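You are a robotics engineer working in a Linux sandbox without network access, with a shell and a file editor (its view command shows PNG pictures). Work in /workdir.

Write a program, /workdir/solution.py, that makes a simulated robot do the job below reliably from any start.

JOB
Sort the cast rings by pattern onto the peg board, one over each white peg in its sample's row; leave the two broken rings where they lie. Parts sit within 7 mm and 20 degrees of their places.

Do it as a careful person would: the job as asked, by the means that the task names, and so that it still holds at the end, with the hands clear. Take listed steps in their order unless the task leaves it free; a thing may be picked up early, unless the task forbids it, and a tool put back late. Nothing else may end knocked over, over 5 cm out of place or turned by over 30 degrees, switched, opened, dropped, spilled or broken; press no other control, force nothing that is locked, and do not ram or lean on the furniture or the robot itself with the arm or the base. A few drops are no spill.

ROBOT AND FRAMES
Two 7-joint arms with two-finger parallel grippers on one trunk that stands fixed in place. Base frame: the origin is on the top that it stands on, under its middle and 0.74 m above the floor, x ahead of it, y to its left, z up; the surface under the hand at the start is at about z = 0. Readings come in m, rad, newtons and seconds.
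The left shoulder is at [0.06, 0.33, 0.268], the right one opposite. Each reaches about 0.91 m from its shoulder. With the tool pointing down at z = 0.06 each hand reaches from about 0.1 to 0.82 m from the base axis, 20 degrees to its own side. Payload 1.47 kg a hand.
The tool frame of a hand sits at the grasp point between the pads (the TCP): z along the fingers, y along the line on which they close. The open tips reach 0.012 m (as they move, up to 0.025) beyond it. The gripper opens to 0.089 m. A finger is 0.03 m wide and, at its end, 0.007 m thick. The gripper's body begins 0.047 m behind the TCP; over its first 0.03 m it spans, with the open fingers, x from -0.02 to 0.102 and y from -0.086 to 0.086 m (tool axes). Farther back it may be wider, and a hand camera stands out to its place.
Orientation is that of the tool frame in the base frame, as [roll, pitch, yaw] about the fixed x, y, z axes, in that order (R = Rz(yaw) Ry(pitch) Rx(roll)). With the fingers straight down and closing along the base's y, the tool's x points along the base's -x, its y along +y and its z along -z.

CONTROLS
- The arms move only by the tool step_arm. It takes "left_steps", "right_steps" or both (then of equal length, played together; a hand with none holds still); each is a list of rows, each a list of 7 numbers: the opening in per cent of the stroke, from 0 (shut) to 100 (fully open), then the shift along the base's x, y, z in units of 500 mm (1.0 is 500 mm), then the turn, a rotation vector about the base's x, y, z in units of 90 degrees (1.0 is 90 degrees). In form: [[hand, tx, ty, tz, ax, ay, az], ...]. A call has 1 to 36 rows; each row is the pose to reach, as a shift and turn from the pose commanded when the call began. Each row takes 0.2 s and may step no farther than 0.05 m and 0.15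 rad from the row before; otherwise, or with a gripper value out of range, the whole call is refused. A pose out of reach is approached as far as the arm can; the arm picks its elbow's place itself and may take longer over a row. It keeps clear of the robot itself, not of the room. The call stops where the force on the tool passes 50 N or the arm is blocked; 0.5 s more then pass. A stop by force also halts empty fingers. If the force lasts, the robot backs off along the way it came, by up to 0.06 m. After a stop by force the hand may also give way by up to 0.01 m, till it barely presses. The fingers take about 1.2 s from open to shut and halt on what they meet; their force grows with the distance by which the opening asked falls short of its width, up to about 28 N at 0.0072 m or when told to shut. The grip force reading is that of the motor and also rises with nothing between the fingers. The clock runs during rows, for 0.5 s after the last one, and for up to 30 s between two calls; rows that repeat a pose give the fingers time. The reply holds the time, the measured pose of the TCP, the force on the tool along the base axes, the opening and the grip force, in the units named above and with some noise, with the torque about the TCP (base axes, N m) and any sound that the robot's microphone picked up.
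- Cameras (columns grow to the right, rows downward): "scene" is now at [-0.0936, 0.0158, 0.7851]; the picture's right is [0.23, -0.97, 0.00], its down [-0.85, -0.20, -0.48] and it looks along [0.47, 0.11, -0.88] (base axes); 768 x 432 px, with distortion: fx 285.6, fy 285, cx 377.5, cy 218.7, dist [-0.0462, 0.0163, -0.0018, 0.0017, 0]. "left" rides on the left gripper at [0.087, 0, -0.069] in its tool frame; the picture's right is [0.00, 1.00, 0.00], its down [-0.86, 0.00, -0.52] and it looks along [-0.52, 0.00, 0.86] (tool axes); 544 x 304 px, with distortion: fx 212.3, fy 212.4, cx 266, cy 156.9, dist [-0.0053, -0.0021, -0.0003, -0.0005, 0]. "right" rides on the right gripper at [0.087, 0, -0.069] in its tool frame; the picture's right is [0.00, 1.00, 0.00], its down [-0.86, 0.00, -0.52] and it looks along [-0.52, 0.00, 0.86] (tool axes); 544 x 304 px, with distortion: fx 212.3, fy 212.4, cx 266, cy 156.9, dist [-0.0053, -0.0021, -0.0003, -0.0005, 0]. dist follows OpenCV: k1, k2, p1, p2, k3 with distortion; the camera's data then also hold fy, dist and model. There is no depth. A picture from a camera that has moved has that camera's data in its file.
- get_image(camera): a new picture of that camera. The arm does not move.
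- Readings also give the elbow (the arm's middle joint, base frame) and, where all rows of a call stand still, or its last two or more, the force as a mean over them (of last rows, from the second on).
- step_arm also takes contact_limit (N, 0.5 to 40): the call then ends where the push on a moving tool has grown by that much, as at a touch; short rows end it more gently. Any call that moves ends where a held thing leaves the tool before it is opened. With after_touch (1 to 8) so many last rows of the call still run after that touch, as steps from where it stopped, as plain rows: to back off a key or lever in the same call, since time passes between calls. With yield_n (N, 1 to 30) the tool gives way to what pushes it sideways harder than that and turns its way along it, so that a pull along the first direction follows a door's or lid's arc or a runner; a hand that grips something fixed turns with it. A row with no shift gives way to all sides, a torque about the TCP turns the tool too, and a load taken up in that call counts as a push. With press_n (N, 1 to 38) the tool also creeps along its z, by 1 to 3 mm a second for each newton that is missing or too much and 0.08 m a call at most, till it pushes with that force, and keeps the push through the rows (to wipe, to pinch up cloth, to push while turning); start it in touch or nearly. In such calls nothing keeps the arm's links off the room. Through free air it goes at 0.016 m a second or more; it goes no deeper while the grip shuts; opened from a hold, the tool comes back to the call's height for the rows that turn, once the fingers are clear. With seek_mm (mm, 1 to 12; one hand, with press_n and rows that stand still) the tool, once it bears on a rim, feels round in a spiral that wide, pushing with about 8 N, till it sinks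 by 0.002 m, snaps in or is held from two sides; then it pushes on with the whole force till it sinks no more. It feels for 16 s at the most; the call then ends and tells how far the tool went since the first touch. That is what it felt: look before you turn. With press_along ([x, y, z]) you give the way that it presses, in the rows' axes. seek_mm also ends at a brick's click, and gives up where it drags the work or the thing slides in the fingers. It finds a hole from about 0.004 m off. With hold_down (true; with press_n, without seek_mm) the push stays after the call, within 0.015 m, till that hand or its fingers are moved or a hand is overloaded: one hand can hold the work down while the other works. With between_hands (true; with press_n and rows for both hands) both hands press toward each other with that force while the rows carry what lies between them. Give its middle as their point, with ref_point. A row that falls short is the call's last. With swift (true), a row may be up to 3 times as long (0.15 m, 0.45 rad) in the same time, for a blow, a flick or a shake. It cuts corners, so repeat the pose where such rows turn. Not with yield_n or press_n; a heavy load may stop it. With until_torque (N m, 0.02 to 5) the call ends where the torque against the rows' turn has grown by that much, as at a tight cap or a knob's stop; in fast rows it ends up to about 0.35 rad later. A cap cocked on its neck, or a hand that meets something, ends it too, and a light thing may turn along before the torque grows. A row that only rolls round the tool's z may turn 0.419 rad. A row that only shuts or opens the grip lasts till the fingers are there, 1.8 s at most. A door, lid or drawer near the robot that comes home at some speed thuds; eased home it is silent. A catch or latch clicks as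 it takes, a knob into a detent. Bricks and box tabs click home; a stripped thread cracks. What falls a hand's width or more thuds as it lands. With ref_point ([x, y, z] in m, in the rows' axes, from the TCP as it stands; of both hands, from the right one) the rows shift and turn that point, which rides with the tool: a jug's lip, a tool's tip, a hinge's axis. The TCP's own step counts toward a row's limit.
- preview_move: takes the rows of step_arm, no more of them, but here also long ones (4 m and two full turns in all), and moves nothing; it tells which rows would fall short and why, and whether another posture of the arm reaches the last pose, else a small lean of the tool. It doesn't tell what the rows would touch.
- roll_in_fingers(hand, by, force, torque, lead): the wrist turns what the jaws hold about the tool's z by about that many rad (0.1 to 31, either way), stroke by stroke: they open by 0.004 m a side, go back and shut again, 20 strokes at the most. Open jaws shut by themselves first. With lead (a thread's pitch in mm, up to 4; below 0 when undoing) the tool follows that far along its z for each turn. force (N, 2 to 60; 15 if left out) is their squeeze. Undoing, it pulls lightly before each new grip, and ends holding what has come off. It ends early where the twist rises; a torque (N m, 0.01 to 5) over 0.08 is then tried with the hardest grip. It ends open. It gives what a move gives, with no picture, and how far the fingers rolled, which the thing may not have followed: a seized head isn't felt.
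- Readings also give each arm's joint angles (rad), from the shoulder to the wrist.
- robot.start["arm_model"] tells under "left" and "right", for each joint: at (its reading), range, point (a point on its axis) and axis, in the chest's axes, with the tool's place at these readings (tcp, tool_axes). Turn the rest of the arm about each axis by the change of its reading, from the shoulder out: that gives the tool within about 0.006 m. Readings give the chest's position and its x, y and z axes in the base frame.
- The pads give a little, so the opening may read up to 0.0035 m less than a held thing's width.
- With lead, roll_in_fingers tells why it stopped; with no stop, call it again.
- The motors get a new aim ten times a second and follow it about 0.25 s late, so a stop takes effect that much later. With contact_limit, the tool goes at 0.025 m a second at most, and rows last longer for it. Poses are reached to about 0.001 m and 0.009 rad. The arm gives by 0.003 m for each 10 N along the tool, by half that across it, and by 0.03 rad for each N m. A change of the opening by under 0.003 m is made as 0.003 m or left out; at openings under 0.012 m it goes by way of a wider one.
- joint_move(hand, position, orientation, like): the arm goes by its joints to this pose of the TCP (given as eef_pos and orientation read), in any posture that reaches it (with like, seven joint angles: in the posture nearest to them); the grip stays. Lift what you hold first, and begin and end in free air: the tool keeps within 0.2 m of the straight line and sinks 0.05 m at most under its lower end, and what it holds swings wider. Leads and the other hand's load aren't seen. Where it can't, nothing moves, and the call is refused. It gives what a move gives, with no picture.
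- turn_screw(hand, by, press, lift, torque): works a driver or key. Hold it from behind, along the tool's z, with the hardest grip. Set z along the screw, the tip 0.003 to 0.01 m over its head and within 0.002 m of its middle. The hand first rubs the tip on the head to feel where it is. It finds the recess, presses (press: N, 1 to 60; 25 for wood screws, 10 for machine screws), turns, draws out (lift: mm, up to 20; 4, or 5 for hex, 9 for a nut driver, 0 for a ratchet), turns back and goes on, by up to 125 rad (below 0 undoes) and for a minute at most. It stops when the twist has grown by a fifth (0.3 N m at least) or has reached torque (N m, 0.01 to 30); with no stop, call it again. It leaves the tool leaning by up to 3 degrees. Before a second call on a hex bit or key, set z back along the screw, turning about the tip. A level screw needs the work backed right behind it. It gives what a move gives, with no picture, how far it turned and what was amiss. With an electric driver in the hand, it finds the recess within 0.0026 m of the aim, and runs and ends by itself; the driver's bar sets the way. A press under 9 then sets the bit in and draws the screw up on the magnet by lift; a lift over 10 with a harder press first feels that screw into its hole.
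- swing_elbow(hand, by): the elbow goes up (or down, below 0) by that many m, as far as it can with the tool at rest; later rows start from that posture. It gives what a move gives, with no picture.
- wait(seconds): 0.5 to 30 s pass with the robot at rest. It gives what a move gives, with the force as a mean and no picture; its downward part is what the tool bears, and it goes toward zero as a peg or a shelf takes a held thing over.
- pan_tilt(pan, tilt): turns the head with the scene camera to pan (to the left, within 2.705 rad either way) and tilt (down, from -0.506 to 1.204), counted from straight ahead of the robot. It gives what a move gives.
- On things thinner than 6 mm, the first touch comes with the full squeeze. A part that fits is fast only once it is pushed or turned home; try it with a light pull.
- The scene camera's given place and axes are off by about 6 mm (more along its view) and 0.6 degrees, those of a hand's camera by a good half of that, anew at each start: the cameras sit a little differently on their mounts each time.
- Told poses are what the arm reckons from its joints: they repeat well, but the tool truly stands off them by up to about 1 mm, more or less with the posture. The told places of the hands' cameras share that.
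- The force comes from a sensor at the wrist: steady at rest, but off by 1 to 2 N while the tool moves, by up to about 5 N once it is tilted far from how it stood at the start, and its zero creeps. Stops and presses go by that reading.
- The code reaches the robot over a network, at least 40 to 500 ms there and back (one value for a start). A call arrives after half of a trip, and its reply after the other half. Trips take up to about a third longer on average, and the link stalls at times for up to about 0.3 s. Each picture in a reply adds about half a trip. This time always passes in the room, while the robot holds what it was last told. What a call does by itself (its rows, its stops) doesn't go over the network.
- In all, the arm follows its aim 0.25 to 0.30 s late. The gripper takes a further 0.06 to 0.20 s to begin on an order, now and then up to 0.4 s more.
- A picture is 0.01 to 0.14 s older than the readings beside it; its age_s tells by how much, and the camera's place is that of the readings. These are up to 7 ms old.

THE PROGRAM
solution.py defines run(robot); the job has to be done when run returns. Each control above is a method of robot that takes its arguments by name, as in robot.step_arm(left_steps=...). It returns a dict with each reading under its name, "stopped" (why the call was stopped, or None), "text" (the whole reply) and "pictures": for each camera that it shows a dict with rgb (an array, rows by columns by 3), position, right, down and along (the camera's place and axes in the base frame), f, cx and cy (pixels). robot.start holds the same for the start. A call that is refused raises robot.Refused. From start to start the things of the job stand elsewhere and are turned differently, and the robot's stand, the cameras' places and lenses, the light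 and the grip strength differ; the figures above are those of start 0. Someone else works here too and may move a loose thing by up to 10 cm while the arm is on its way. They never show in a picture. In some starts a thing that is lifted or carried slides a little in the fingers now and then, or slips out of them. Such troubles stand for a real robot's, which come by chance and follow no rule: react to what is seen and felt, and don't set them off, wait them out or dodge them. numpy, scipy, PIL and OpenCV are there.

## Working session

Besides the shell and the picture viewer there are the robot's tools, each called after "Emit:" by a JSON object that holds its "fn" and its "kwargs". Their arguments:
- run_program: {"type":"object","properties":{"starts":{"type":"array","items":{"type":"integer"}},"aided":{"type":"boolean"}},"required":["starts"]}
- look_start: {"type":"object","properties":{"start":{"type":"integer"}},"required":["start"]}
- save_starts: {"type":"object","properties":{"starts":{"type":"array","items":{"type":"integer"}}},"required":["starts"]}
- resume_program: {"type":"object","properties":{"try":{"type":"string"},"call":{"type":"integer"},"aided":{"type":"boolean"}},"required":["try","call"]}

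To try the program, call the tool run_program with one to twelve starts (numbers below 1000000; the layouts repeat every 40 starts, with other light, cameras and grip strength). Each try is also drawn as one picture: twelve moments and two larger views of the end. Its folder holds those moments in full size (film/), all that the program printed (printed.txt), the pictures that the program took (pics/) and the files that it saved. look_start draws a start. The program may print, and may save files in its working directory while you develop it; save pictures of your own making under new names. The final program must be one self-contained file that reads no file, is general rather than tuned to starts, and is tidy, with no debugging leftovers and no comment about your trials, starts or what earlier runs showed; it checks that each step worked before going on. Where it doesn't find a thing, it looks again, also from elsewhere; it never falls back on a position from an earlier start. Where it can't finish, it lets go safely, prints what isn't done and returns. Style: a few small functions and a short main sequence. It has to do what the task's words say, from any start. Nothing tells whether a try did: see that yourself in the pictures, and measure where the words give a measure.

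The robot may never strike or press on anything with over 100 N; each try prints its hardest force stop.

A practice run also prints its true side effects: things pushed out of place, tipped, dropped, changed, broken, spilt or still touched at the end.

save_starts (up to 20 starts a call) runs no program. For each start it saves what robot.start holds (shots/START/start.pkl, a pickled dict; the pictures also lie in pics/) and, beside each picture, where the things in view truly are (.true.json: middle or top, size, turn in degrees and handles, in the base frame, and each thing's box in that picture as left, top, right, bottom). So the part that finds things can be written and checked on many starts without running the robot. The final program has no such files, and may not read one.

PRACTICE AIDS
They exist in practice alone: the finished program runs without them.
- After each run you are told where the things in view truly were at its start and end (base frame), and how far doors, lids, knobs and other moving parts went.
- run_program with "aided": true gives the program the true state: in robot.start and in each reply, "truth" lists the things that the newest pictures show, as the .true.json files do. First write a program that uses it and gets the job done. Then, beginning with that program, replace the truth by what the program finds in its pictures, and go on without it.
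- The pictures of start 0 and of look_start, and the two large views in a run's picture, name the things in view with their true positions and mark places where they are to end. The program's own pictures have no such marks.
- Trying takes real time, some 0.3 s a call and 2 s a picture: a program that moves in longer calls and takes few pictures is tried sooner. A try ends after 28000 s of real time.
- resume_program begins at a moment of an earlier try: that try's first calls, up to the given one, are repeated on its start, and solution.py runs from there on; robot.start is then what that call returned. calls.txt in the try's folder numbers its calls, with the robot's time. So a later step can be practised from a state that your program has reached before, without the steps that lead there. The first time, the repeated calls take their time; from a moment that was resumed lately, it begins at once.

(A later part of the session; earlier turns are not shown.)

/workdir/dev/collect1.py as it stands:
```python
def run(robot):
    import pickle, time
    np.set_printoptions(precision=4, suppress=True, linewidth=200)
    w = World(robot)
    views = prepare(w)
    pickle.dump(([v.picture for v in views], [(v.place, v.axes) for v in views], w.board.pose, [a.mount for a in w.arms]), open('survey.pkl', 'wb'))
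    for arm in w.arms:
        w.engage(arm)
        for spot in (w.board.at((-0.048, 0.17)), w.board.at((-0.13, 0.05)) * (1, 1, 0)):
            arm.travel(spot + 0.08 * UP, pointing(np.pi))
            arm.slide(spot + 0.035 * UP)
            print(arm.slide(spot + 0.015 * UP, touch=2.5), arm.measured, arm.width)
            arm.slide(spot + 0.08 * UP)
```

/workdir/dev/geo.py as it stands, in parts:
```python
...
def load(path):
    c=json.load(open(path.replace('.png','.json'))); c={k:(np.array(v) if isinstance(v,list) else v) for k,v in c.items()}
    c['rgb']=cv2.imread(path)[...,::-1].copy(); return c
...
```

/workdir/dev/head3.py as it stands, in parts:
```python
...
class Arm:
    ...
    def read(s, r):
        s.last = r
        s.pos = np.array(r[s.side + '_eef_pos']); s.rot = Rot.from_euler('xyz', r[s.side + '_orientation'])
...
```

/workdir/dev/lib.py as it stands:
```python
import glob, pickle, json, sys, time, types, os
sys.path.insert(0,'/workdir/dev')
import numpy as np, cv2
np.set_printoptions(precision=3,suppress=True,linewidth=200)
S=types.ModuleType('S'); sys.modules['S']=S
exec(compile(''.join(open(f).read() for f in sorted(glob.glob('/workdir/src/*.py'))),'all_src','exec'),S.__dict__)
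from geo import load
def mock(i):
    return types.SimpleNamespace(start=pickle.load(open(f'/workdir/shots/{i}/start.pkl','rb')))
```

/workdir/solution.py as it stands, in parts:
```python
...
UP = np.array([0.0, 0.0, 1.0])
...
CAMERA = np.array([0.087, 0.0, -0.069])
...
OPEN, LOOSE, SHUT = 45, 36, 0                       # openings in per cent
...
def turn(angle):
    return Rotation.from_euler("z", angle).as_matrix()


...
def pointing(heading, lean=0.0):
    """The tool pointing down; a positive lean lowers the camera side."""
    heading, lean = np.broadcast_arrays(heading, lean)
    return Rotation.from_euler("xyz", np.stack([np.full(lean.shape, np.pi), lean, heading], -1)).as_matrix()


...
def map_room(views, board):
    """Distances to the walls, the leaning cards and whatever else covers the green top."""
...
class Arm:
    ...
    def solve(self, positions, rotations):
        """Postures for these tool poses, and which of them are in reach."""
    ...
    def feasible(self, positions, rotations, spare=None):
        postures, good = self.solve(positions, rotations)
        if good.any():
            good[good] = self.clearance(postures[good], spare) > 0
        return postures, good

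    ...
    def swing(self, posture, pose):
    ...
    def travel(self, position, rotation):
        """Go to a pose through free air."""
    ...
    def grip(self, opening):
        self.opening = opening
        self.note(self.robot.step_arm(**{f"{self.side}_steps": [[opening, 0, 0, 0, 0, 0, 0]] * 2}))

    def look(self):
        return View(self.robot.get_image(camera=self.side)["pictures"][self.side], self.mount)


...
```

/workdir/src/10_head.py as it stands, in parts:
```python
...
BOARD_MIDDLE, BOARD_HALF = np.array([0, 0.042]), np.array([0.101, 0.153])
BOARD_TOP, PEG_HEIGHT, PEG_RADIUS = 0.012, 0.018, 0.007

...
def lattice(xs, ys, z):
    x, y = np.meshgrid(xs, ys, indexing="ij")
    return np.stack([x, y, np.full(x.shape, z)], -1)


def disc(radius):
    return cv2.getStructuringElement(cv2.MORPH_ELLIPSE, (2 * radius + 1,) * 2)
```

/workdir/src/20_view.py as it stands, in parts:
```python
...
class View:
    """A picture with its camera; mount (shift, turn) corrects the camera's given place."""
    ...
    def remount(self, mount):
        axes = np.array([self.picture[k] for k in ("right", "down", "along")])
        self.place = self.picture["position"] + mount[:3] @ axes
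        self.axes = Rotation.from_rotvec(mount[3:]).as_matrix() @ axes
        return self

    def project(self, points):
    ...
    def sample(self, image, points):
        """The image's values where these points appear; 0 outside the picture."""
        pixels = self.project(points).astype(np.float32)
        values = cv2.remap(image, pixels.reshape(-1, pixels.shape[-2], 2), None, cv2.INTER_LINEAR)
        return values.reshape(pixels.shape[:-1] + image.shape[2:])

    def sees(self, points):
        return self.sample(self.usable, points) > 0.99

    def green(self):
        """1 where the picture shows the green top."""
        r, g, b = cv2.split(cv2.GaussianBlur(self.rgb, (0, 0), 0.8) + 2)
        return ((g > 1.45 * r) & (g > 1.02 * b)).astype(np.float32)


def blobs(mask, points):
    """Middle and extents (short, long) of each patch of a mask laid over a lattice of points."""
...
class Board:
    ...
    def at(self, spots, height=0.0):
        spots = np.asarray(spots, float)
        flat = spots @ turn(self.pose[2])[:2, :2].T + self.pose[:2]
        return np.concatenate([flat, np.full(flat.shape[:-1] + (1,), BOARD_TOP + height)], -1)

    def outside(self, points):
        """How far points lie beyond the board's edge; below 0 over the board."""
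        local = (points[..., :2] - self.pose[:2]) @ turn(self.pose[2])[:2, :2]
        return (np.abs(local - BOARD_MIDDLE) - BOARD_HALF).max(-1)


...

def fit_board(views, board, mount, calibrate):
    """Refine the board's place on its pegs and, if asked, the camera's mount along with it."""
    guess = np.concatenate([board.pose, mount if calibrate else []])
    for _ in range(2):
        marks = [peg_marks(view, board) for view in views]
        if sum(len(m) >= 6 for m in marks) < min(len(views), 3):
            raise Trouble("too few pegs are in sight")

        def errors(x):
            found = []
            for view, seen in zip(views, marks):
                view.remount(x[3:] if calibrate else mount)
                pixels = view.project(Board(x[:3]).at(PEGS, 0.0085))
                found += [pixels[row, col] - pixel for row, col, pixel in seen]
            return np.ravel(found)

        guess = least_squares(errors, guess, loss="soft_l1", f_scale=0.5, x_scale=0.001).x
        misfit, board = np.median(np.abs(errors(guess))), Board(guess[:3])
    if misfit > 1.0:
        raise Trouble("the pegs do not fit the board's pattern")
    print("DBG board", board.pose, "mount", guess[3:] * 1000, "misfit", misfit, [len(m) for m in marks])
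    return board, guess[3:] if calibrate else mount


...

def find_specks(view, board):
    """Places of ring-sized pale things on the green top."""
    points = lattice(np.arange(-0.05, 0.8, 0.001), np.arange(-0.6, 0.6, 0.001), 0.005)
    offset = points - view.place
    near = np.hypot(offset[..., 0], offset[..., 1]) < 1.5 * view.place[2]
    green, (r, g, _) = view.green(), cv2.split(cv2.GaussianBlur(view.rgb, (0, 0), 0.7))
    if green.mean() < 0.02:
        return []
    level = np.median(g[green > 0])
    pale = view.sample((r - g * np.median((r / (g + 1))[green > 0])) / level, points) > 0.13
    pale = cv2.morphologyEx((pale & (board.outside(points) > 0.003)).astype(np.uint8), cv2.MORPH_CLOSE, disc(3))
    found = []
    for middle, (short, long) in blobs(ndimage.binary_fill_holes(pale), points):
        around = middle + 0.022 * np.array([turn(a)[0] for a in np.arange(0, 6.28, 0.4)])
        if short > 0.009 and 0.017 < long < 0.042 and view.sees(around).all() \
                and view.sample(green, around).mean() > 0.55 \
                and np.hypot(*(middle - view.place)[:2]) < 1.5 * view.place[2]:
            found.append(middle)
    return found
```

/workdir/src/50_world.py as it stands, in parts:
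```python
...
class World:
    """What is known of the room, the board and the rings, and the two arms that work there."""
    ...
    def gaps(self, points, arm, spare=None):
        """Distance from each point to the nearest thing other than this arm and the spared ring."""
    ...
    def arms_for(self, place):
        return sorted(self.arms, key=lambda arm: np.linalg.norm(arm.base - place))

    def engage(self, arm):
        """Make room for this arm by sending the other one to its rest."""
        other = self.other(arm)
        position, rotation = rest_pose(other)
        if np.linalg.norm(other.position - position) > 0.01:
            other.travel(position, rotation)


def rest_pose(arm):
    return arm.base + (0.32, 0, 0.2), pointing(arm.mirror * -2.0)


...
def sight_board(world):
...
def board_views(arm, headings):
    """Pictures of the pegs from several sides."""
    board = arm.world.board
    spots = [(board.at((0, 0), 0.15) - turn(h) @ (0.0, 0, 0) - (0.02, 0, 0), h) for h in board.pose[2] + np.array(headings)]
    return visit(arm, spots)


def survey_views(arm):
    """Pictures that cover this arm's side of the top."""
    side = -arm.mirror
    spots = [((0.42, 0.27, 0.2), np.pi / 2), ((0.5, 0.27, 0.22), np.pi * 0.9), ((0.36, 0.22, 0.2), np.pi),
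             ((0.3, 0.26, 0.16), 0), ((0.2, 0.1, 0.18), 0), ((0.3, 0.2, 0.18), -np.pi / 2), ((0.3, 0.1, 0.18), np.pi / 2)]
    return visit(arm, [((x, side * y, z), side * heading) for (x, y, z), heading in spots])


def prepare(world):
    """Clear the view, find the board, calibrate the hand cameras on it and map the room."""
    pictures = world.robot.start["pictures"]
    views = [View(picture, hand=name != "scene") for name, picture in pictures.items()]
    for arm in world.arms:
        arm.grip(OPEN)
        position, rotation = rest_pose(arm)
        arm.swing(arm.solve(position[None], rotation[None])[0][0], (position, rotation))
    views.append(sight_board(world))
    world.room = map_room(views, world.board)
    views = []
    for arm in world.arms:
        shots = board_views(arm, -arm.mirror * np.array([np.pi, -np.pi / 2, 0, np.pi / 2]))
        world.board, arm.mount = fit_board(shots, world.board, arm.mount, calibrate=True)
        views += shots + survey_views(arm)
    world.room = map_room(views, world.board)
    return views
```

View /workdir/dev/v1.png

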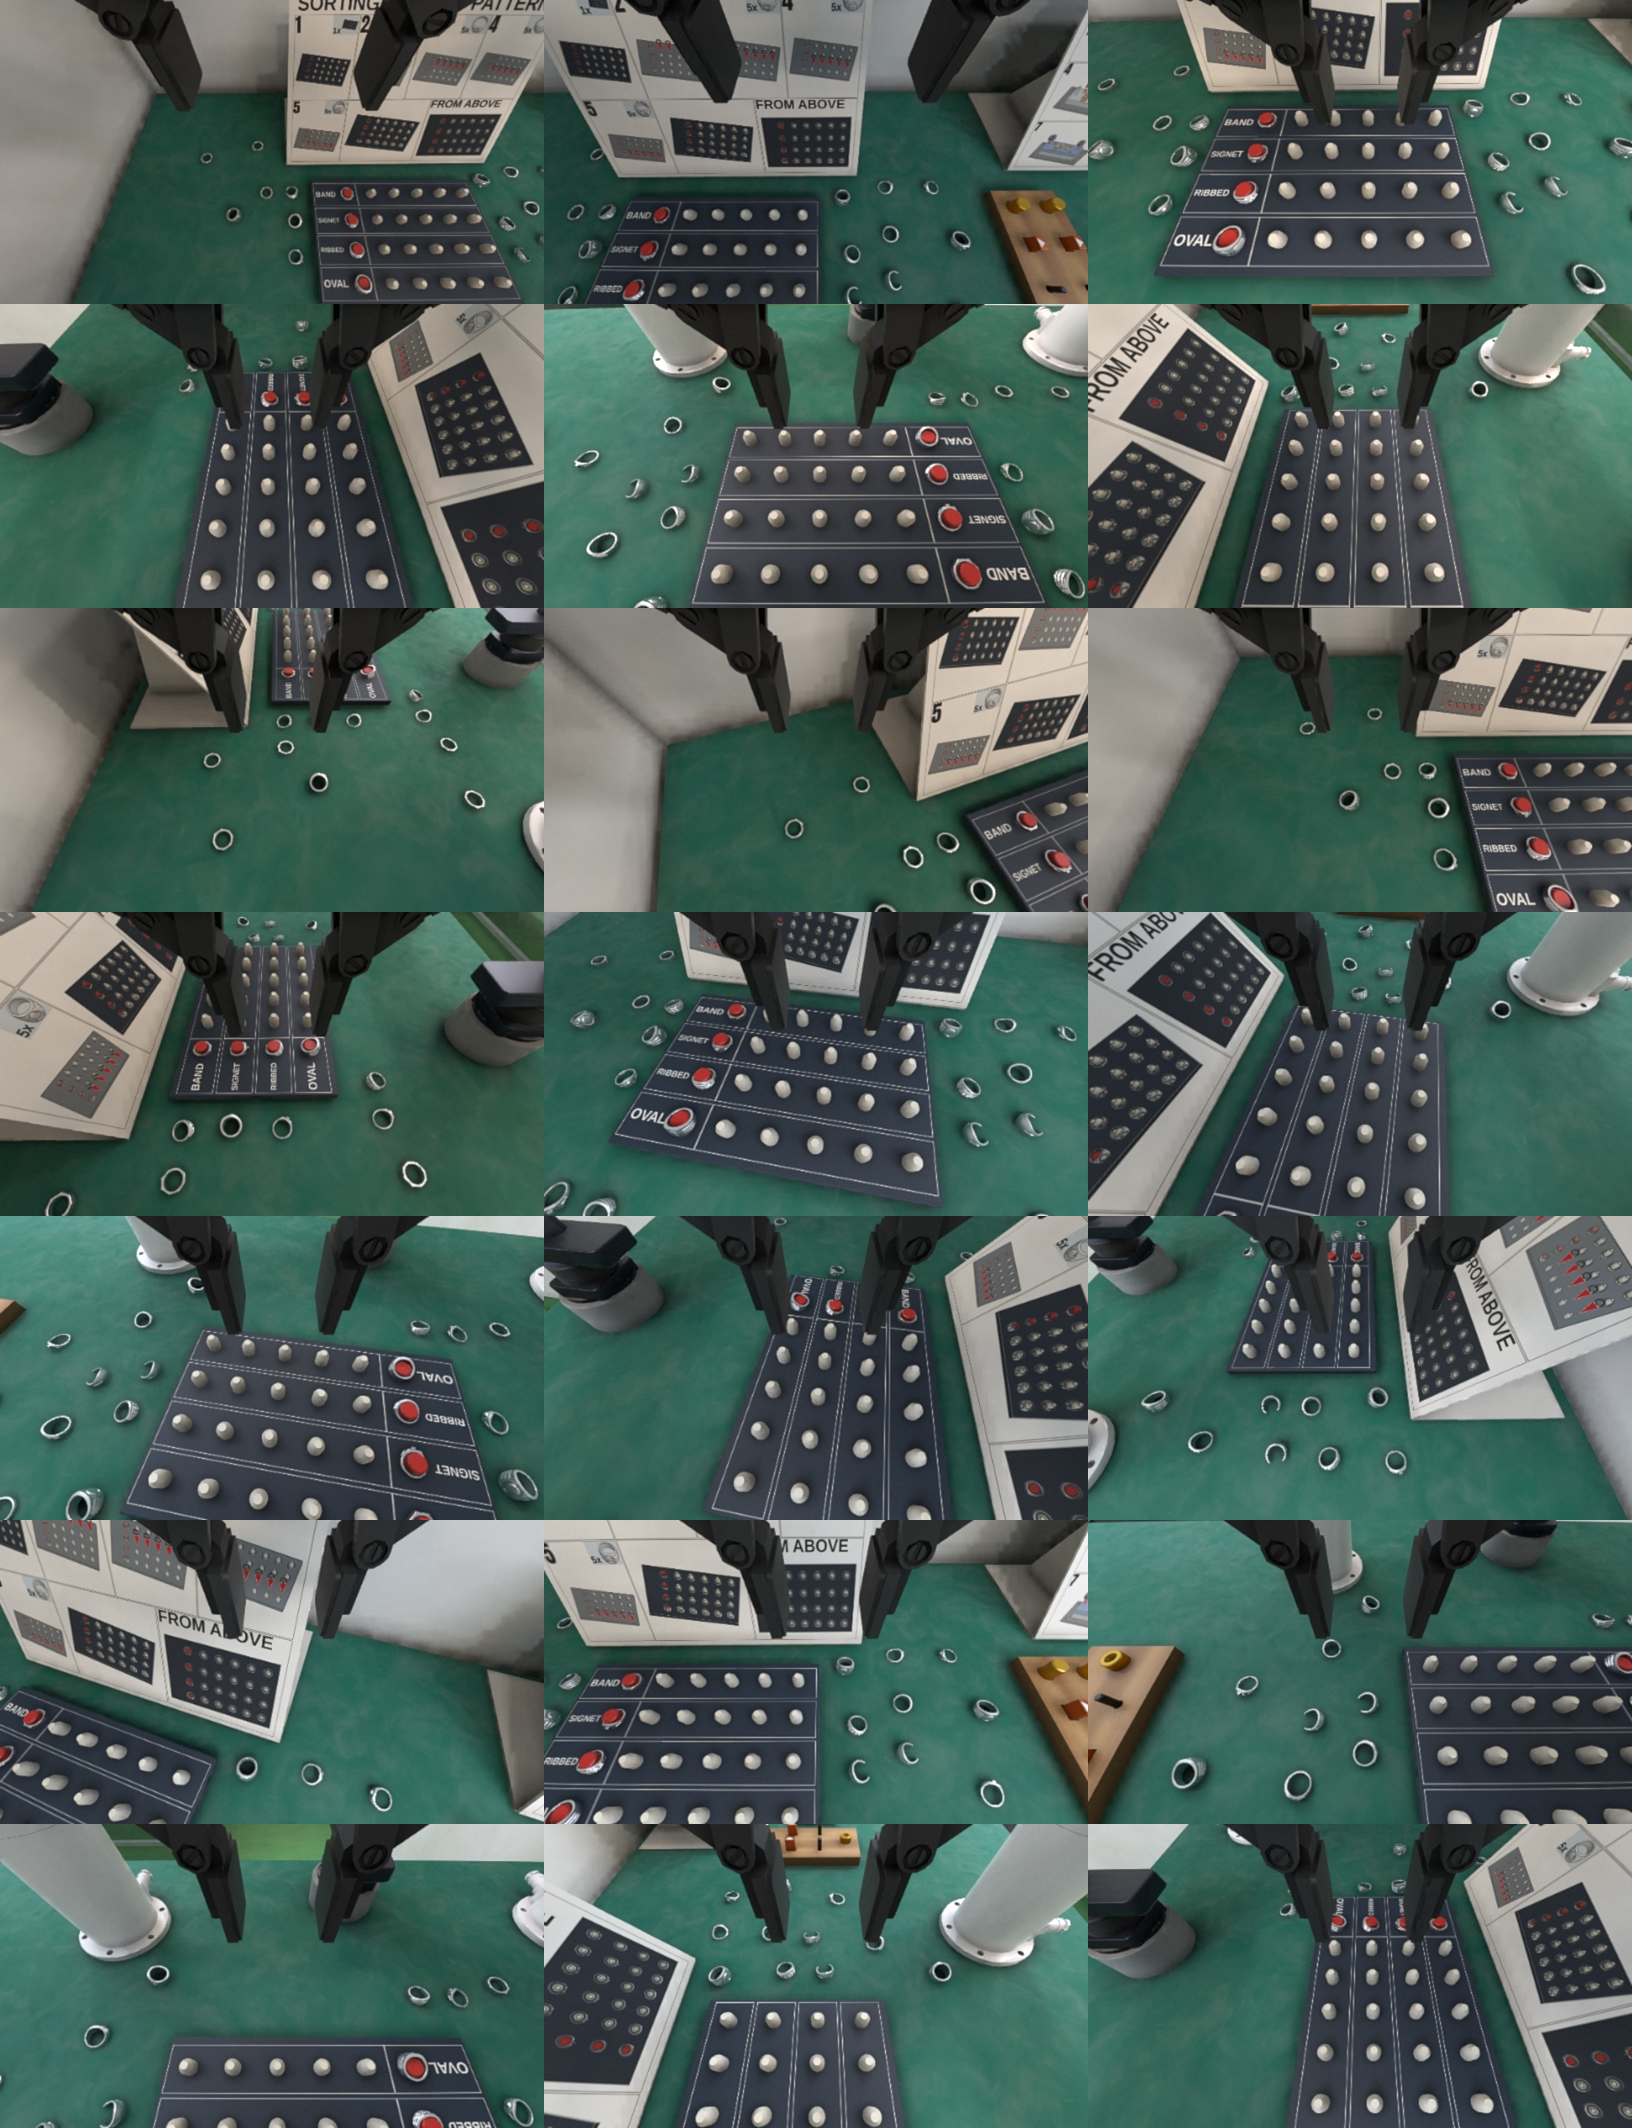

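```bash
cd /workdir && python - <<'E'
import re
p='src/20_view.py'; s=open(p).read()
s=s.replace("""            return np.ravel(found)
""","""            return np.append(found, x[3:] / MOUNT_PLAY[:len(x) - 3])
""")
s=s.replace("""def fit_board(views""","""MOUNT_PLAY = np.repeat([0.01, 0.015], 3)            # a mount error that weighs as much as a pixel


def fit_board(views""")
open(p,'w').write(s)
p='src/50_world.py'; s=open(p).read()
s=s.replace("""    spots = [(board.at((0, 0), 0.15) - turn(h) @ (0.0, 0, 0) - (0.02, 0, 0), h) for h in board.pose[2] + np.array(headings)]
""","""    spots = [(board.at((-0.02, 0.06 * (-1) ** i), 0.13), board.pose[2] + h) for i, h in enumerate(headings)]
""")
s=s.replace("np.array([np.pi, -np.pi / 2, 0, np.pi / 2]))","np.array([np.pi, np.pi, -np.pi / 2, -np.pi / 2, 0, 0]))")
open(p,'w').write(s)
E
cat src/*.py dev/collect1.py > solution.py
```

```text
(no output)
```

Emit:
{"fn": "run_program", "kwargs": {"starts": [5]}}

```text
start 5: the program ran to its end; ended at 139 s after 71 calls; force stops 0; side effects: none; picture: runs/009_start5/film.png
truly, at the start (base frame, m): cast band ring middle [0.487, 0.314, 0.003], turned -51.0 degrees; cast band ring middle [0.162, 0.265, 0.003], turned 102.0 degrees; cast band ring middle [0.161, 0.178, 0.003], turned 39.0 degrees; cast band ring middle [0.409, 0.182, 0.003], turned 14.0 degrees; cast band ring middle [0.517, 0.205, 0.003], turned -53.0 degrees; cast signet ring middle [0.177, 0.12, 0.003], turned -143.0 degrees; cast signet ring middle [0.452, -0.405, 0.003], turned 76.0 degrees; cast signet ring middle [0.276, -0.398, 0.003], turned -23.0 degrees; cast signet ring middle [0.452, -0.327, 0.003], turned -70.0 degrees; cast signet ring middle [0.296, 0.129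, 0.003], turned -122.0 degrees; cast ribbed ring middle [0.349, -0.262, 0.004], turned 130.0 degrees; cast ribbed ring middle [0.411, 0.133, 0.004], turned -132.0 degrees; cast ribbed ring middle [0.225, -0.304, 0.004], turned -165.0 degrees; cast ribbed ring middle [0.376, -0.322, 0.004], turned -43.0 degrees; cast oval ring middle [0.148, -0.255, 0.006], turned -101.0 degrees; cast oval ring middle [0.433, -0.252, 0.006], turned 167.0 degrees
truly, at the end (base frame, m): cast band ring middle [0.162, 0.265, 0.003], turned 102.0 degrees; cast band ring middle [0.161, 0.178, 0.003], turned 39.0 degrees; cast band ring middle [0.409, 0.182, 0.003], turned 14.0 degrees; cast band ring middle [0.517, 0.205, 0.003], turned -53.0 degrees; cast signet ring middle [0.177, 0.12, 0.003], turned -143.0 degrees; cast signet ring middle [0.452, -0.405, 0.003], turned 76.0 degrees; cast signet ring middle [0.276, -0.398, 0.003], turned -23.0 degrees; cast signet ring middle [0.452, -0.327, 0.003], turned -70.0 degrees; cast signet ring middle [0.296, 0.129, 0.003], turned -122.0 degrees; cast ribbed ring middle [0.174, 0.072, 0.004], turned 16.0 degrees; cast ribbed ring middle [0.349, -0.262, 0.004], turned 130.0 degrees; cast ribbed ring middle [0.411, 0.133, 0.004], turned -132.0 degrees; cast ribbed ring middle [0.225, -0.304, 0.004], turned -165.0 degrees; cast ribbed ring middle [0.376, -0.322, 0.004], turned -43.0 degrees; cast oval ring middle [0.148, -0.255, 0.006], turned -101.0 degrees; cast oval ring middle [0.433, -0.252, 0.006], turned 167.0 degrees
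DBG walls 0.6850000000000007 0.485000000000001
DBG board [ 0.3307 -0.1024 -0.0006] mount [ 0.8794  0.8863 -2.8429 -2.5316 -0.0596 -1.2721] misfit 0.16838437073614188 [10, 10, 12, 8, 15, 15]
DBG skip view left [0.3  0.26 0.16] 0
DBG skip view left [0.2  0.1  0.18] 0
DBG skip view left [0.3  0.2  0.18] -1.5707963267948966
DBG board [ 0.3297 -0.1018 -0.0008] mount [ 1.8529 -0.4283  7.8052 -6.6073 -0.1665  0.5016] misfit 0.16743818808981814 [10, 10, 8, 12, 10, 10]
DBG walls 0.6800000000000008 0.4800000000000011
True [0.2814 0.068  0.0382] 0.0396
True [ 0.1995 -0.052   0.0242] 0.0396
True [0.2819 0.0685 0.0384] 0.04
True [ 0.2003 -0.0509  0.0245] 0.04
```

```bash
cd /workdir && sed -i 's/BOARD_TOP, PEG_HEIGHT, PEG_RADIUS = 0.012/BOARD_TOP, PEG_HEIGHT, PEG_RADIUS = 0.014/' src/10_head.py && cat > dev/a.py <<'E'
from lib import *
pics, poses, bp, mounts = pickle.load(open('runs/009_start5/survey.pkl','rb'))
B=S.Board(bp)
views=[S.View(p) for p in pics]
B,ml=S.fit_board(views[:6],B,np.zeros(6),True)
B,mr=S.fit_board(views[10:16],B,np.zeros(6),True)
allp=[]
t=time.time()
for i,v in enumerate(views):
    v.remount(ml if i<10 else mr)
    sp=S.find_specks(v,B)
    allp+= [(*p[:2],i) for p in sp]
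print(time.time()-t)
allp=np.array(allp)
from scipy.cluster.hierarchy import fclusterdata
lab=fclusterdata(allp[:,:2],0.015,'distance')
for l in np.unique(lab):
    m=allp[lab==l]; print(np.median(m[:,:2],0), (m[:,:2].std(0)*1000).round(1), m[:,2].astype(int))
for f in glob.glob('shots/5/*.true.json')+glob.glob('shots/5/pics/*.true.json'):
    print(f)
E
python dev/a.py; python - <<'E'
import json,glob
f=glob.glob('/workdir/shots/5/**/*scene*.true.json',recursive=True)[0]
print(json.dumps(json.load(open(f)))[:900])
E
```

```text
DBG board [ 0.331 -0.102 -0.001] mount [ 0.909  1.885 -4.545 -2.379  0.074 -1.223] misfit 0.1644116631393473 [10, 10, 12, 8, 15, 15]
DBG board [ 0.33  -0.102 -0.001] mount [ 1.86   0.599  6.091 -6.565 -0.145  0.504] misfit 0.16777946863146553 [10, 10, 8, 12, 10, 10]
5.027159214019775
[ 0.146 -0.256] [0.3 1.4] [16 20]
[ 0.366 -0.427] [0.5 0.1] [18 19]
[ 0.225 -0.304] [0.1 0.4] [16 20]
[ 0.434 -0.251] [0.2 0.6] [16 17 21]
[ 0.376 -0.323] [0.4 0.4] [ 5 15 16 18 19]
[ 0.297 -0.256] [0.8 0.7] [ 0  1  4  5 10 11 14 15 16 18 19 21]
[ 0.349 -0.261] [0.5 0.8] [ 0  1  4  5 14 15 16 18 19]
[ 0.276 -0.397] [0.3 0.5] [18 19]
[ 0.316 -0.314] [0.7 0.8] [ 1  5 11 15 16 18 19]
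[ 0.311 -0.352] [1.4 1.4] [ 1 11 16 18]
[ 0.452 -0.327] [0. 0.] [16]
[ 0.451 -0.405] [0. 0.] [17]
[0.161 0.178] [0.2 0.5] [ 9 20]
[0.178 0.12 ] [0.2 0.4] [ 9 20]
[0.175 0.072] [0.5 0.1] [ 9 20]
[0.488 0.313] [0.1 0.3] [6 7]
[0.517 0.205] [0.2 0.4] [6 7]
[0.366 0.241] [1.3 1.1] [6 8]
[0.292 0.282] [1.5 0.6] [6 8]
[0.266 0.22 ] [0. 0.] [6]
[0.291 0.244] [0. 0.] [6]
[0.297 0.129] [0.7 0.7] [ 0  4  8  9 10 14]
[0.31  0.168] [0. 0.] [8]
[0.355 0.129] [1.1 2. ] [ 4  8  9 14]
[0.409 0.182] [0.3 0.3] [7 8 9]
[0.411 0.132] [1.  1.3] [ 7  8  9 18]
shots/5/pics/000_scene.true.json
shots/5/pics/000_right.true.json
shots/5/pics/000_left.true.json
{"time_s": 0.0, "things": [{"name": "cast band ring", "centre": [0.487, 0.314, 0.003], "size": [0.023, 0.023, 0.006], "yaw": -51.0, "tilt": 1, "foot_top_z": [0.0, 0.006], "box": [286, 175, 293, 181]}, {"name": "cast band ring", "centre": [0.162, 0.265, 0.003], "size": [0.023, 0.023, 0.006], "yaw": 102.0, "tilt": 1, "foot_top_z": [0.0, 0.006], "box": [285, 262, 293, 270]}, {"name": "cast band ring", "centre": [0.161, 0.178, 0.003], "size": [0.023, 0.023, 0.006], "yaw": 39.0, "tilt": 1, "foot_top_z": [0.0, 0.006], "box": [314, 263, 322, 271]}, {"name": "cast band ring", "centre": [0.409, 0.182, 0.003], "size": [0.023, 0.023, 0.006], "yaw": 14.0, "tilt": 1, "foot_top_z": [0.0, 0.006], "box": [320, 193, 328, 200]}, {"name": "cast band ring", "centre": [0.517, 0.205, 0.003], "size": [0.023, 0.023, 0.006], "yaw": -53.0, "tilt": 1, "foot_top_z": [0.0, 0.006]}, {"name": "cast signet ring", "cent
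```

```bash
cd /workdir && cat >> dev/a.py <<'E'
ims=[]
for i in (1,6,8,9,11,16,18,20):
    v=views[i]; im=cv2.resize(v.picture['rgb'][...,::-1],None,fx=1.5,fy=1.5,interpolation=cv2.INTER_CUBIC)
    for p in allp[allp[:,2]==i]:
        uv=v.project(np.array([*p[:2],0.005]))*1.5
        cv2.circle(im,tuple(uv.astype(int)),22,(0,255,255),1)
        cv2.putText(im,'%.3f %.3f'%tuple(p[:2]),tuple(uv.astype(int)+[-40,35]),0,0.4,(255,255,255))
    ims.append(im[:300])
cv2.imwrite('dev/v1.png',np.vstack([np.hstack(ims[i:i+2]) for i in range(0,8,2)]))
E
python dev/a.py >/dev/null
```

```text
(no output)
```

View /workdir/dev/v1.png

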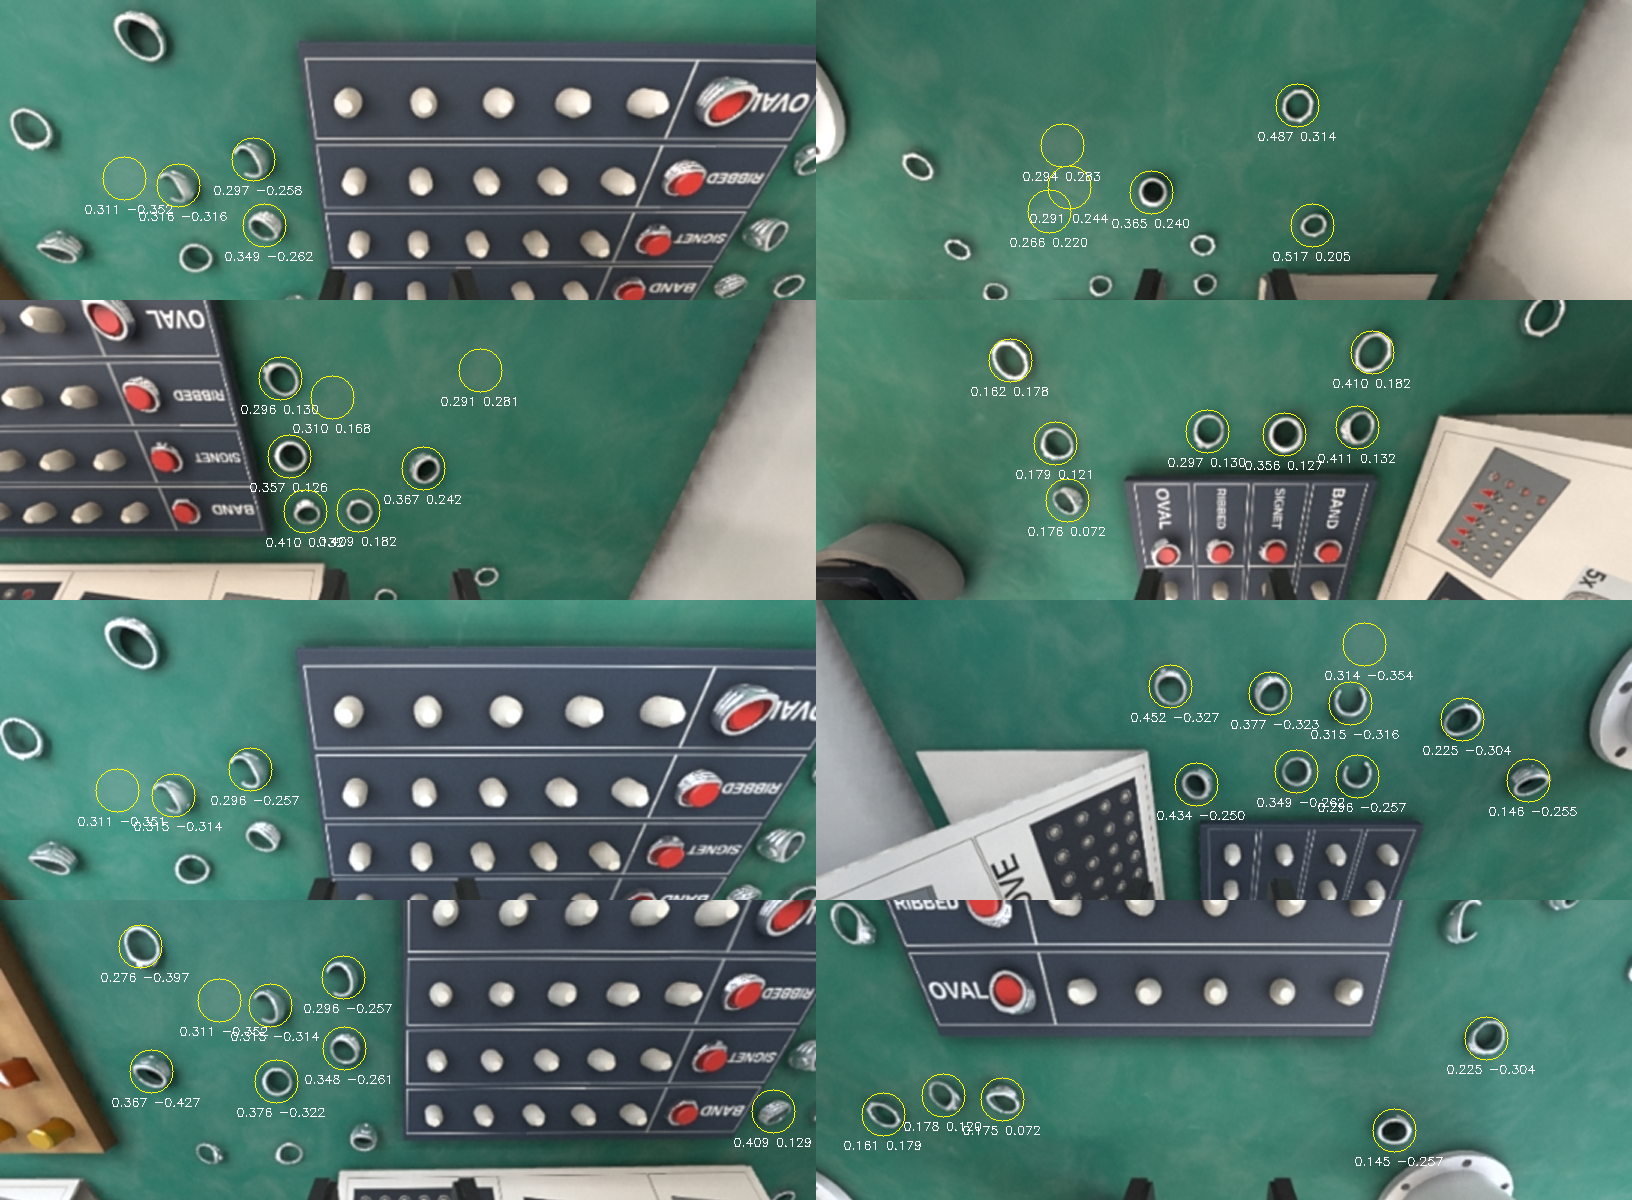

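```bash
cd /workdir && python - <<'E'
p='src/20_view.py'; s=open(p).read()
i=s.index('def find_specks')
s=s[:i]+'''def find_specks(view, board):
    """Places of ring-sized shiny things on the green top."""
    points = lattice(np.arange(-0.05, 0.8, 0.001), np.arange(-0.6, 0.6, 0.001), 0.005)
    green, (r, g, _) = view.green(), cv2.split(cv2.GaussianBlur(view.rgb, (0, 0), 0.7))
    if green.mean() < 0.02:
        return []
    pale = view.sample((r - g * np.median((r / (g + 1))[green > 0])) / np.median(g[green > 0]), points)
    pale = ndimage.binary_propagation(pale > 0.4, mask=(pale > 0.15) & (board.outside(points) > 0.003))
    pale = cv2.morphologyEx(pale.astype(np.uint8), cv2.MORPH_CLOSE, disc(3))
    found = []
    for middle, (short, long) in blobs(pale, points):
        around = middle + 0.022 * np.array([turn(a)[0] for a in np.arange(0, 6.28, 0.4)])
        if short > 0.009 and 0.017 < long < 0.045 and np.hypot(*(middle - view.place)[:2]) < 1.8 * view.place[2] \\
                and view.sees((around + 2 * middle) / 3).all() and view.sample(green, around).mean() > 0.5:
            found.append(middle)
    return found


'''
open(p,'w').write(s)
E
python dev/a.py
```

```text
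DBG board [ 0.331 -0.102 -0.001] mount [ 0.909  1.885 -4.545 -2.379  0.074 -1.223] misfit 0.1644116631393473 [10, 10, 12, 8, 15, 15]
DBG board [ 0.33  -0.102 -0.001] mount [ 1.86   0.599  6.091 -6.565 -0.145  0.504] misfit 0.16777946863146553 [10, 10, 8, 12, 10, 10]
3.8560285568237305
[ 0.146 -0.257] [0.7 1.1] [ 3 16 20 21]
[ 0.277 -0.397] [0.7 1.3] [ 1  5 11 15 18 19]
[ 0.366 -0.426] [0.7 0.1] [18 19]
[ 0.224 -0.304] [0.4 0.7] [ 1 11 16 20]
[ 0.434 -0.251] [0.6 0.8] [ 3 16 17 18 21]
[ 0.451 -0.328] [0.7 0.6] [16 17]
[ 0.377 -0.323] [0.5 0.3] [ 5 15 16 18 19]
[ 0.316 -0.314] [1.  0.7] [ 0  1  4  5 11 14 15 16 18 19]
[ 0.297 -0.256] [0.8 0.7] [ 0  1  3  4  5 10 11 14 15 16 18 19 20 21]
[ 0.348 -0.259] [0.8 1.1] [ 0  1  3  4  5 10 11 14 15 16 18 19 21]
[ 0.451 -0.404] [0. 0.] [17]
[0.162 0.178] [0.1 0.5] [ 9 20]
[0.176 0.073] [0.5 0.1] [ 9 20]
[0.178 0.12 ] [0.2 0.5] [ 9 20]
[0.488 0.313] [0.1 0.3] [6 7]
[0.517 0.204] [0.4 1.3] [6 7 9]
[0.366 0.241] [1.1 1.1] [0 6 8]
[0.296 0.128] [0.7 0.8] [ 0  4  5  8  9 10 14 20]
[0.356 0.129] [1.5 2. ] [ 0  1  4  7  8  9 10 11 14]
[0.41  0.131] [1.6 1.1] [ 4  7  8  9 14 18]
[0.409 0.182] [0.9 1.8] [4 6 7 8 9]
shots/5/pics/000_scene.true.json
shots/5/pics/000_right.true.json
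shots/5/pics/000_left.true.json
```

```bash
cd /workdir && python - <<'E'
p='src/50_world.py'; s=open(p).read()
i=s.index('def survey_views'); j=s.index('def prepare')
s=s[:i]+s[j:]
i=s.index('def prepare')
s=s[:i]+'''def prepare(world):
    """Clear the view, find the board, calibrate the hand cameras on it and map the room."""
    world.views = [View(picture, hand=name != "scene") for name, picture in world.robot.start["pictures"].items()]
    for arm in world.arms:
        arm.grip(OPEN)
        position, rotation = rest_pose(arm)
        arm.swing(arm.solve(position[None], rotation[None])[0][0], (position, rotation))
    world.views.append(sight_board(world))
    world.room = map_room(world.views, world.board)
    for arm in world.arms:
        views = board_views(arm, -arm.mirror * np.array([np.pi, np.pi, -np.pi / 2, -np.pi / 2, 0, 0]))
        world.board, arm.mount = fit_board(views, world.board, arm.mount, calibrate=True)
        world.views += views
    world.room = map_room(world.views, world.board)


def vantage(world, place, distance, sides=(0.0,), avoid=None):
    """An arm and its handiest tool poses that show a place from above, one for each side (tangent)."""
    choices = itertools.product(np.arange(0, 2 * np.pi, np.pi / 8), (0, -0.3, 0.3), (1, 1.25, 0.6 if distance > 0.2 else 1.6))
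    heading, lean, scale = np.array(list(choices)).T
    rotations = pointing(heading, lean)
    for arm in world.arms_for(place):
        world.engage(arm)
        cost, poses = 4 * np.abs(np.log(scale)) + 2 * np.abs(lean), []
        if avoid is not None:
            cost += 2 * np.cos(heading - avoid) ** 2
        for side in sides:
            sight = rotations @ (-0.2, side, 1) * (distance * scale[:, None])
            positions = place - sight - rotations @ CAMERA
            postures, good = arm.feasible(positions, rotations)
            good &= world.gaps(place - sight * np.linspace(0.3, 1, 8)[:, None, None], arm).min(0) > 0.008
            cost += np.where(good, 0.2 * np.abs(postures - arm.posture).max(1), np.inf)
            poses.append(positions)
        for best in np.argsort(cost)[:6]:
            if cost[best] < np.inf:
                yield arm, [(positions[best], rotations[best]) for positions in poses]


def look_at(world, place, distance, sides=(0.0,), avoid=None):
    """Pictures of a place from about this distance; none where no camera gets there."""
    for arm, poses in vantage(world, place, distance, sides, avoid):
        views = []
        try:
            for pose in poses:
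                arm.travel(*pose)
                views.append(arm.look())
            return views
        except Trouble as trouble:
            print("DBG look_at", trouble)
    return []


@dataclass(eq=False)
class Ring:
    place: np.ndarray


def search(world, origin):
    """Look over the top, outwards from a place, until all rings are accounted for."""
    def add(view):
        for place in find_specks(view, world.board):
            if all(np.linalg.norm((ring.place - place)[:2]) > 0.02 for ring in world.rings):
                world.rings.append(Ring(place * (1, 1, 0)))

    for view in world.views[4:]:
        add(view)
    for reach in (1.2, 0.5):
        spots = lattice(np.arange(0.04, 0.72, 0.04), np.arange(-0.48, 0.48, 0.04), 0).reshape(-1, 3)
        spots = spots[np.argsort(np.linalg.norm(spots - origin, axis=1))]
        spots = spots[(world.board.outside(spots) > 0.01) & (world.gaps(spots + 0.08 * UP, world.arms[0]) > 0.01)]
        for view in world.views[4:]:
            spots = spots[~covers(view, spots, reach)]
        while len(spots) and len(world.rings) < 22:
            target, spots = spots[0], spots[1:]
            for view in look_at(world, target, 0.26):
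                print("DBG search", target, len(spots), len(world.rings))
                add(view)
                world.views.append(view)
                spots = spots[~covers(view, spots, reach)]
    world.room = map_room(world.views, world.board)


def covers(view, spots, reach):
    corners = spots + lattice([-0.025, 0.025], [-0.025, 0.025], 0).reshape(4, 1, 3)
    return view.sees(corners).all(0) & (np.linalg.norm((spots - view.place)[:, :2], axis=1) < reach * view.place[2])


'''
open(p,'w').write(s)
E
cat > dev/collect2.py <<'E'
def run(robot):
    import pickle, time
    np.set_printoptions(precision=4, suppress=True, linewidth=200)
    w = World(robot)
    prepare(w)
    search(w, w.board.at((0, 0)))
    print(len(w.rings), 'rings', time.process_time())
    robot.pan_tilt(pan=2.6, tilt=-0.4); robot.get_image(camera="scene")
    data, truths = [], []
    real = robot.get_image
    def spy(camera):
        r = real(camera=camera); truths.append(r.get('truth')); return r
    robot.get_image = spy
    for ring in sorted(w.rings, key=lambda r: (r.place[1] > 0, np.arctan2(r.place[1], r.place[0] - 0.3))):
        views = look_at(w, ring.place + 0.006 * UP, 0.115, (-0.37, 0.37))
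        if not views:
            print('no view', ring.place); continue
        h = np.arctan2(-views[0].axes[1, 1], -views[0].axes[1, 0])
        views += look_at(w, ring.place + 0.006 * UP, 0.115, (-0.37, 0.37), avoid=h)
        data.append((ring.place, [(v.picture, v.place, v.axes) for v in views]))
        print(ring.place, [v.place[2].round(3) for v in views])
    pickle.dump((data, truths, w.board.pose, [a.mount for a in w.arms], [(v.picture, v.place, v.axes) for v in w.views]), open('close.pkl', 'wb'))
    print(time.process_time())
E
cat src/*.py dev/collect2.py > solution.py
```

```text
(no output)
```

Emit:
{"fn": "run_program", "kwargs": {"starts": [5], "aided": true}}

```text
start 5: the program ran to its end; ended at 297 s after 254 calls; force stops 0; side effects: none; picture: runs/010_start5/film.png
truly, at the start (base frame, m): cast band ring middle [0.487, 0.314, 0.003], turned -51.0 degrees; cast band ring middle [0.162, 0.265, 0.003], turned 102.0 degrees; cast band ring middle [0.161, 0.178, 0.003], turned 39.0 degrees; cast band ring middle [0.409, 0.182, 0.003], turned 14.0 degrees; cast band ring middle [0.517, 0.205, 0.003], turned -53.0 degrees; cast signet ring middle [0.177, 0.12, 0.003], turned -143.0 degrees; cast signet ring middle [0.452, -0.405, 0.003], turned 76.0 degrees; cast signet ring middle [0.276, -0.398, 0.003], turned -23.0 degrees; cast signet ring middle [0.452, -0.327, 0.003], turned -70.0 degrees; cast signet ring middle [0.296, 0.129, 0.003], turned -122.0 degrees; cast ribbed ring middle [0.349, -0.262, 0.004], turned 130.0 degrees; cast ribbed ring middle [0.411, 0.133, 0.004], turned -132.0 degrees; cast ribbed ring middle [0.225, -0.304, 0.004], turned -165.0 degrees; cast ribbed ring middle [0.376, -0.322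, 0.004], turned -43.0 degrees; cast oval ring middle [0.148, -0.255, 0.006], turned -101.0 degrees; cast oval ring middle [0.433, -0.252, 0.006], turned 167.0 degrees
truly, at the end (base frame, m): cast band ring middle [0.162, 0.265, 0.003], turned 102.0 degrees; cast band ring middle [0.161, 0.178, 0.003], turned 39.0 degrees; cast signet ring middle [0.177, 0.12, 0.003], turned -143.0 degrees; cast signet ring middle [0.452, -0.405, 0.003], turned 76.0 degrees; cast signet ring middle [0.276, -0.398, 0.003], turned -23.0 degrees; cast signet ring middle [0.452, -0.327, 0.003], turned -70.0 degrees; cast signet ring middle [0.296, 0.129, 0.003], turned -122.0 degrees; cast ribbed ring middle [0.174, 0.072, 0.004], turned 16.0 degrees; cast ribbed ring middle [0.349, -0.262, 0.004], turned 130.0 degrees; cast ribbed ring middle [0.225, -0.304, 0.004], turned -165.0 degrees; cast ribbed ring middle [0.376, -0.322, 0.004], turned -43.0 degrees; cast oval ring middle [0.148, -0.255, 0.006], turned -101.0 degrees; cast oval ring middle [0.433, -0.252, 0.006], turned 167.0 degrees; cast oval ring middle [0.367, -0.425, 0.006], turned 178.0 degrees; cast oval ring middle [0.366, 0.242, 0.006], turned -102.0 degrees; cast oval ring middle [0.355, 0.128, 0.006], turned -62.0 degrees
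] 135 19
DBG search [ 0.2  -0.36  0.  ] 122 20
DBG search [ 0.52 -0.36  0.  ] 115 20
DBG search [0.44 0.2  0.  ] 102 20
DBG search [0.2 0.2 0. ] 83 21
DBG walls 0.6850000000000007 0.485000000000001
22 rings 12.289430002
[ 0.1468 -0.2553  0.    ] [np.float64(0.167), np.float64(0.167), np.float64(0.167), np.float64(0.168)]
[ 0.2251 -0.3047  0.    ] [np.float64(0.119), np.float64(0.117), np.float64(0.117), np.float64(0.116)]
[ 0.2769 -0.3982  0.    ] [np.float64(0.116), np.float64(0.116), np.float64(0.106), np.float64(0.105)]
[ 0.297  -0.2572  0.    ] [np.float64(0.106), np.float64(0.106), np.float64(0.105), np.float64(0.106)]
[ 0.3167 -0.314   0.    ] [np.float64(0.116), np.float64(0.116), np.float64(0.116), np.float64(0.116)]
[ 0.3679 -0.4283  0.    ] [np.float64(0.145), np.float64(0.145), np.float64(0.145), np.float64(0.145)]
[ 0.3482 -0.2598  0.    ] [np.float64(0.116), np.float64(0.116), np.float64(0.116), np.float64(0.116)]
[ 0.3775 -0.3229  0.    ] [np.float64(0.116), np.float64(0.116), np.float64(0.116), np.float64(0.116)]
[ 0.4514 -0.404   0.    ] [np.float64(0.117), np.float64(0.116), np.float64(0.116), np.float64(0.116)]
[ 0.4516 -0.3274  0.    ] [np.float64(0.116), np.float64(0.116), np.float64(0.116), np.float64(0.116)]
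[ 0.4348 -0.251   0.    ] [np.float64(0.116), np.float64(0.117), np.float64(0.116), np.float64(0.116)]
[0.5173 0.2044 0.    ] [np.float64(0.126), np.float64(0.127), np.float64(0.127), np.float64(0.127)]
[0.4108 0.1299 0.    ] [np.float64(0.126), np.float64(0.127), np.float64(0.126), np.float64(0.126)]
[0.4072 0.1777 0.    ] [np.float64(0.126), np.float64(0.126), np.float64(0.126), np.float64(0.126)]
[0.4869 0.3134 0.    ] [np.float64(0.127), np.float64(0.127), np.float64(0.126), np.float64(0.127)]
[0.357  0.1292 0.    ] [np.float64(0.126), np.float64(0.126), np.float64(0.127), np.float64(0.126)]
[0.3669 0.2419 0.    ] [np.float64(0.126), np.float64(0.127), np.float64(0.127), np.float64(0.127)]
[0.2959 0.1276 0.    ] [np.float64(0.126), np.float64(0.126), np.float64(0.127), np.float64(0.127)]
DBG look_at there is no clear way
[0.163  0.2658 0.    ] [np.float64(0.116), np.float64(0.116), np.float64(0.116), np.float64(0.116)]
[0.1628 0.1788 0.    ] [np.float64(0.127), np.float64(0.128), np.float64(0.128), np.float64(0.128)]
[0.1788 0.1208 0.    ] [np.float64(0.126), np.float64(0.126), np.float64(0.126), np.float64(0.127)]
[0.1754 0.0721 0.    ] [np.float64(0.126), np.float64(0.126), np.float64(0.114), np.float64(0.114)]
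20.076114276
```

```bash
cd /workdir && cat > dev/ds.py <<'E'
from lib import *
def mkview(t):
    v=S.View(t[0]); v.place,v.axes=t[1],t[2]; return v
def dataset(run):
    data,truths,bp,mounts,views=pickle.load(open(f'{run}/close.pkl','rb'))
    things={}
    for t in truths:
        if not t: continue
        for th in (t['things'] if isinstance(t,dict) else t):
            if 'ring' in th['name']: things[tuple(th['centre'])]=th
    st=int(run.split('start')[-1])
    for f in glob.glob(f'/workdir/shots/{st}/pics/*.true.json'):
        for th in json.load(open(f))['things']:
            if 'ring' in th['name']: things.setdefault(tuple(th['centre']),th)
    out=[]
    for place,vs in data:
        c=min(things,key=lambda c:np.hypot(c[0]-place[0],c[1]-place[1]))
        th=things[c] if np.hypot(c[0]-place[0],c[1]-place[1])<0.012 else None
        kind=None if th is None else 'broken' if 'broken' in th['name'] else th['name'].split()[1]
        out.append(dict(run=run,place=place,views=[mkview(v) for v in vs],kind=kind,centre=None if th is None else np.array(th['centre']),yaw=None if th is None else np.radians(th['yaw']),th=th))
    return out
def ortho(v,c,yaw=0,z=0.006,half=0.02,res=0.0002):
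    s=np.arange(half,-half,-res)
    P=S.lattice(s,s,0)@S.turn(yaw).T+(c[0],c[1],z)
    uv=v.project(P).astype(np.float32)
    return cv2.remap(v.picture['rgb'],uv,None,cv2.INTER_CUBIC)
E
cat > dev/a.py <<'E'
from ds import *
D=dataset(sys.argv[1])
print([d['kind'] for d in D])
order=['band','signet','ribbed','oval','broken',None]
D.sort(key=lambda d:order.index(d['kind']))
rows=[np.hstack([ortho(v,d['place'] if d['kind'] is None else d['centre'],d['yaw'] or 0) for v in d['views']]) for d in D]
while len(rows)%2: rows.append(rows[0]*0)
n=len(rows)//2
cv2.imwrite('dev/v1.png',np.hstack([np.vstack(rows[:n]),np.vstack(rows[n:])])[...,::-1])
E
python dev/a.py runs/010_start5
```

```text
['oval', 'ribbed', 'signet', 'broken', 'broken', 'oval', 'ribbed', 'ribbed', 'signet', 'signet', 'oval', 'band', 'ribbed', 'band', 'band', 'oval', 'oval', 'signet', 'band', 'band', 'signet', 'ribbed']
```

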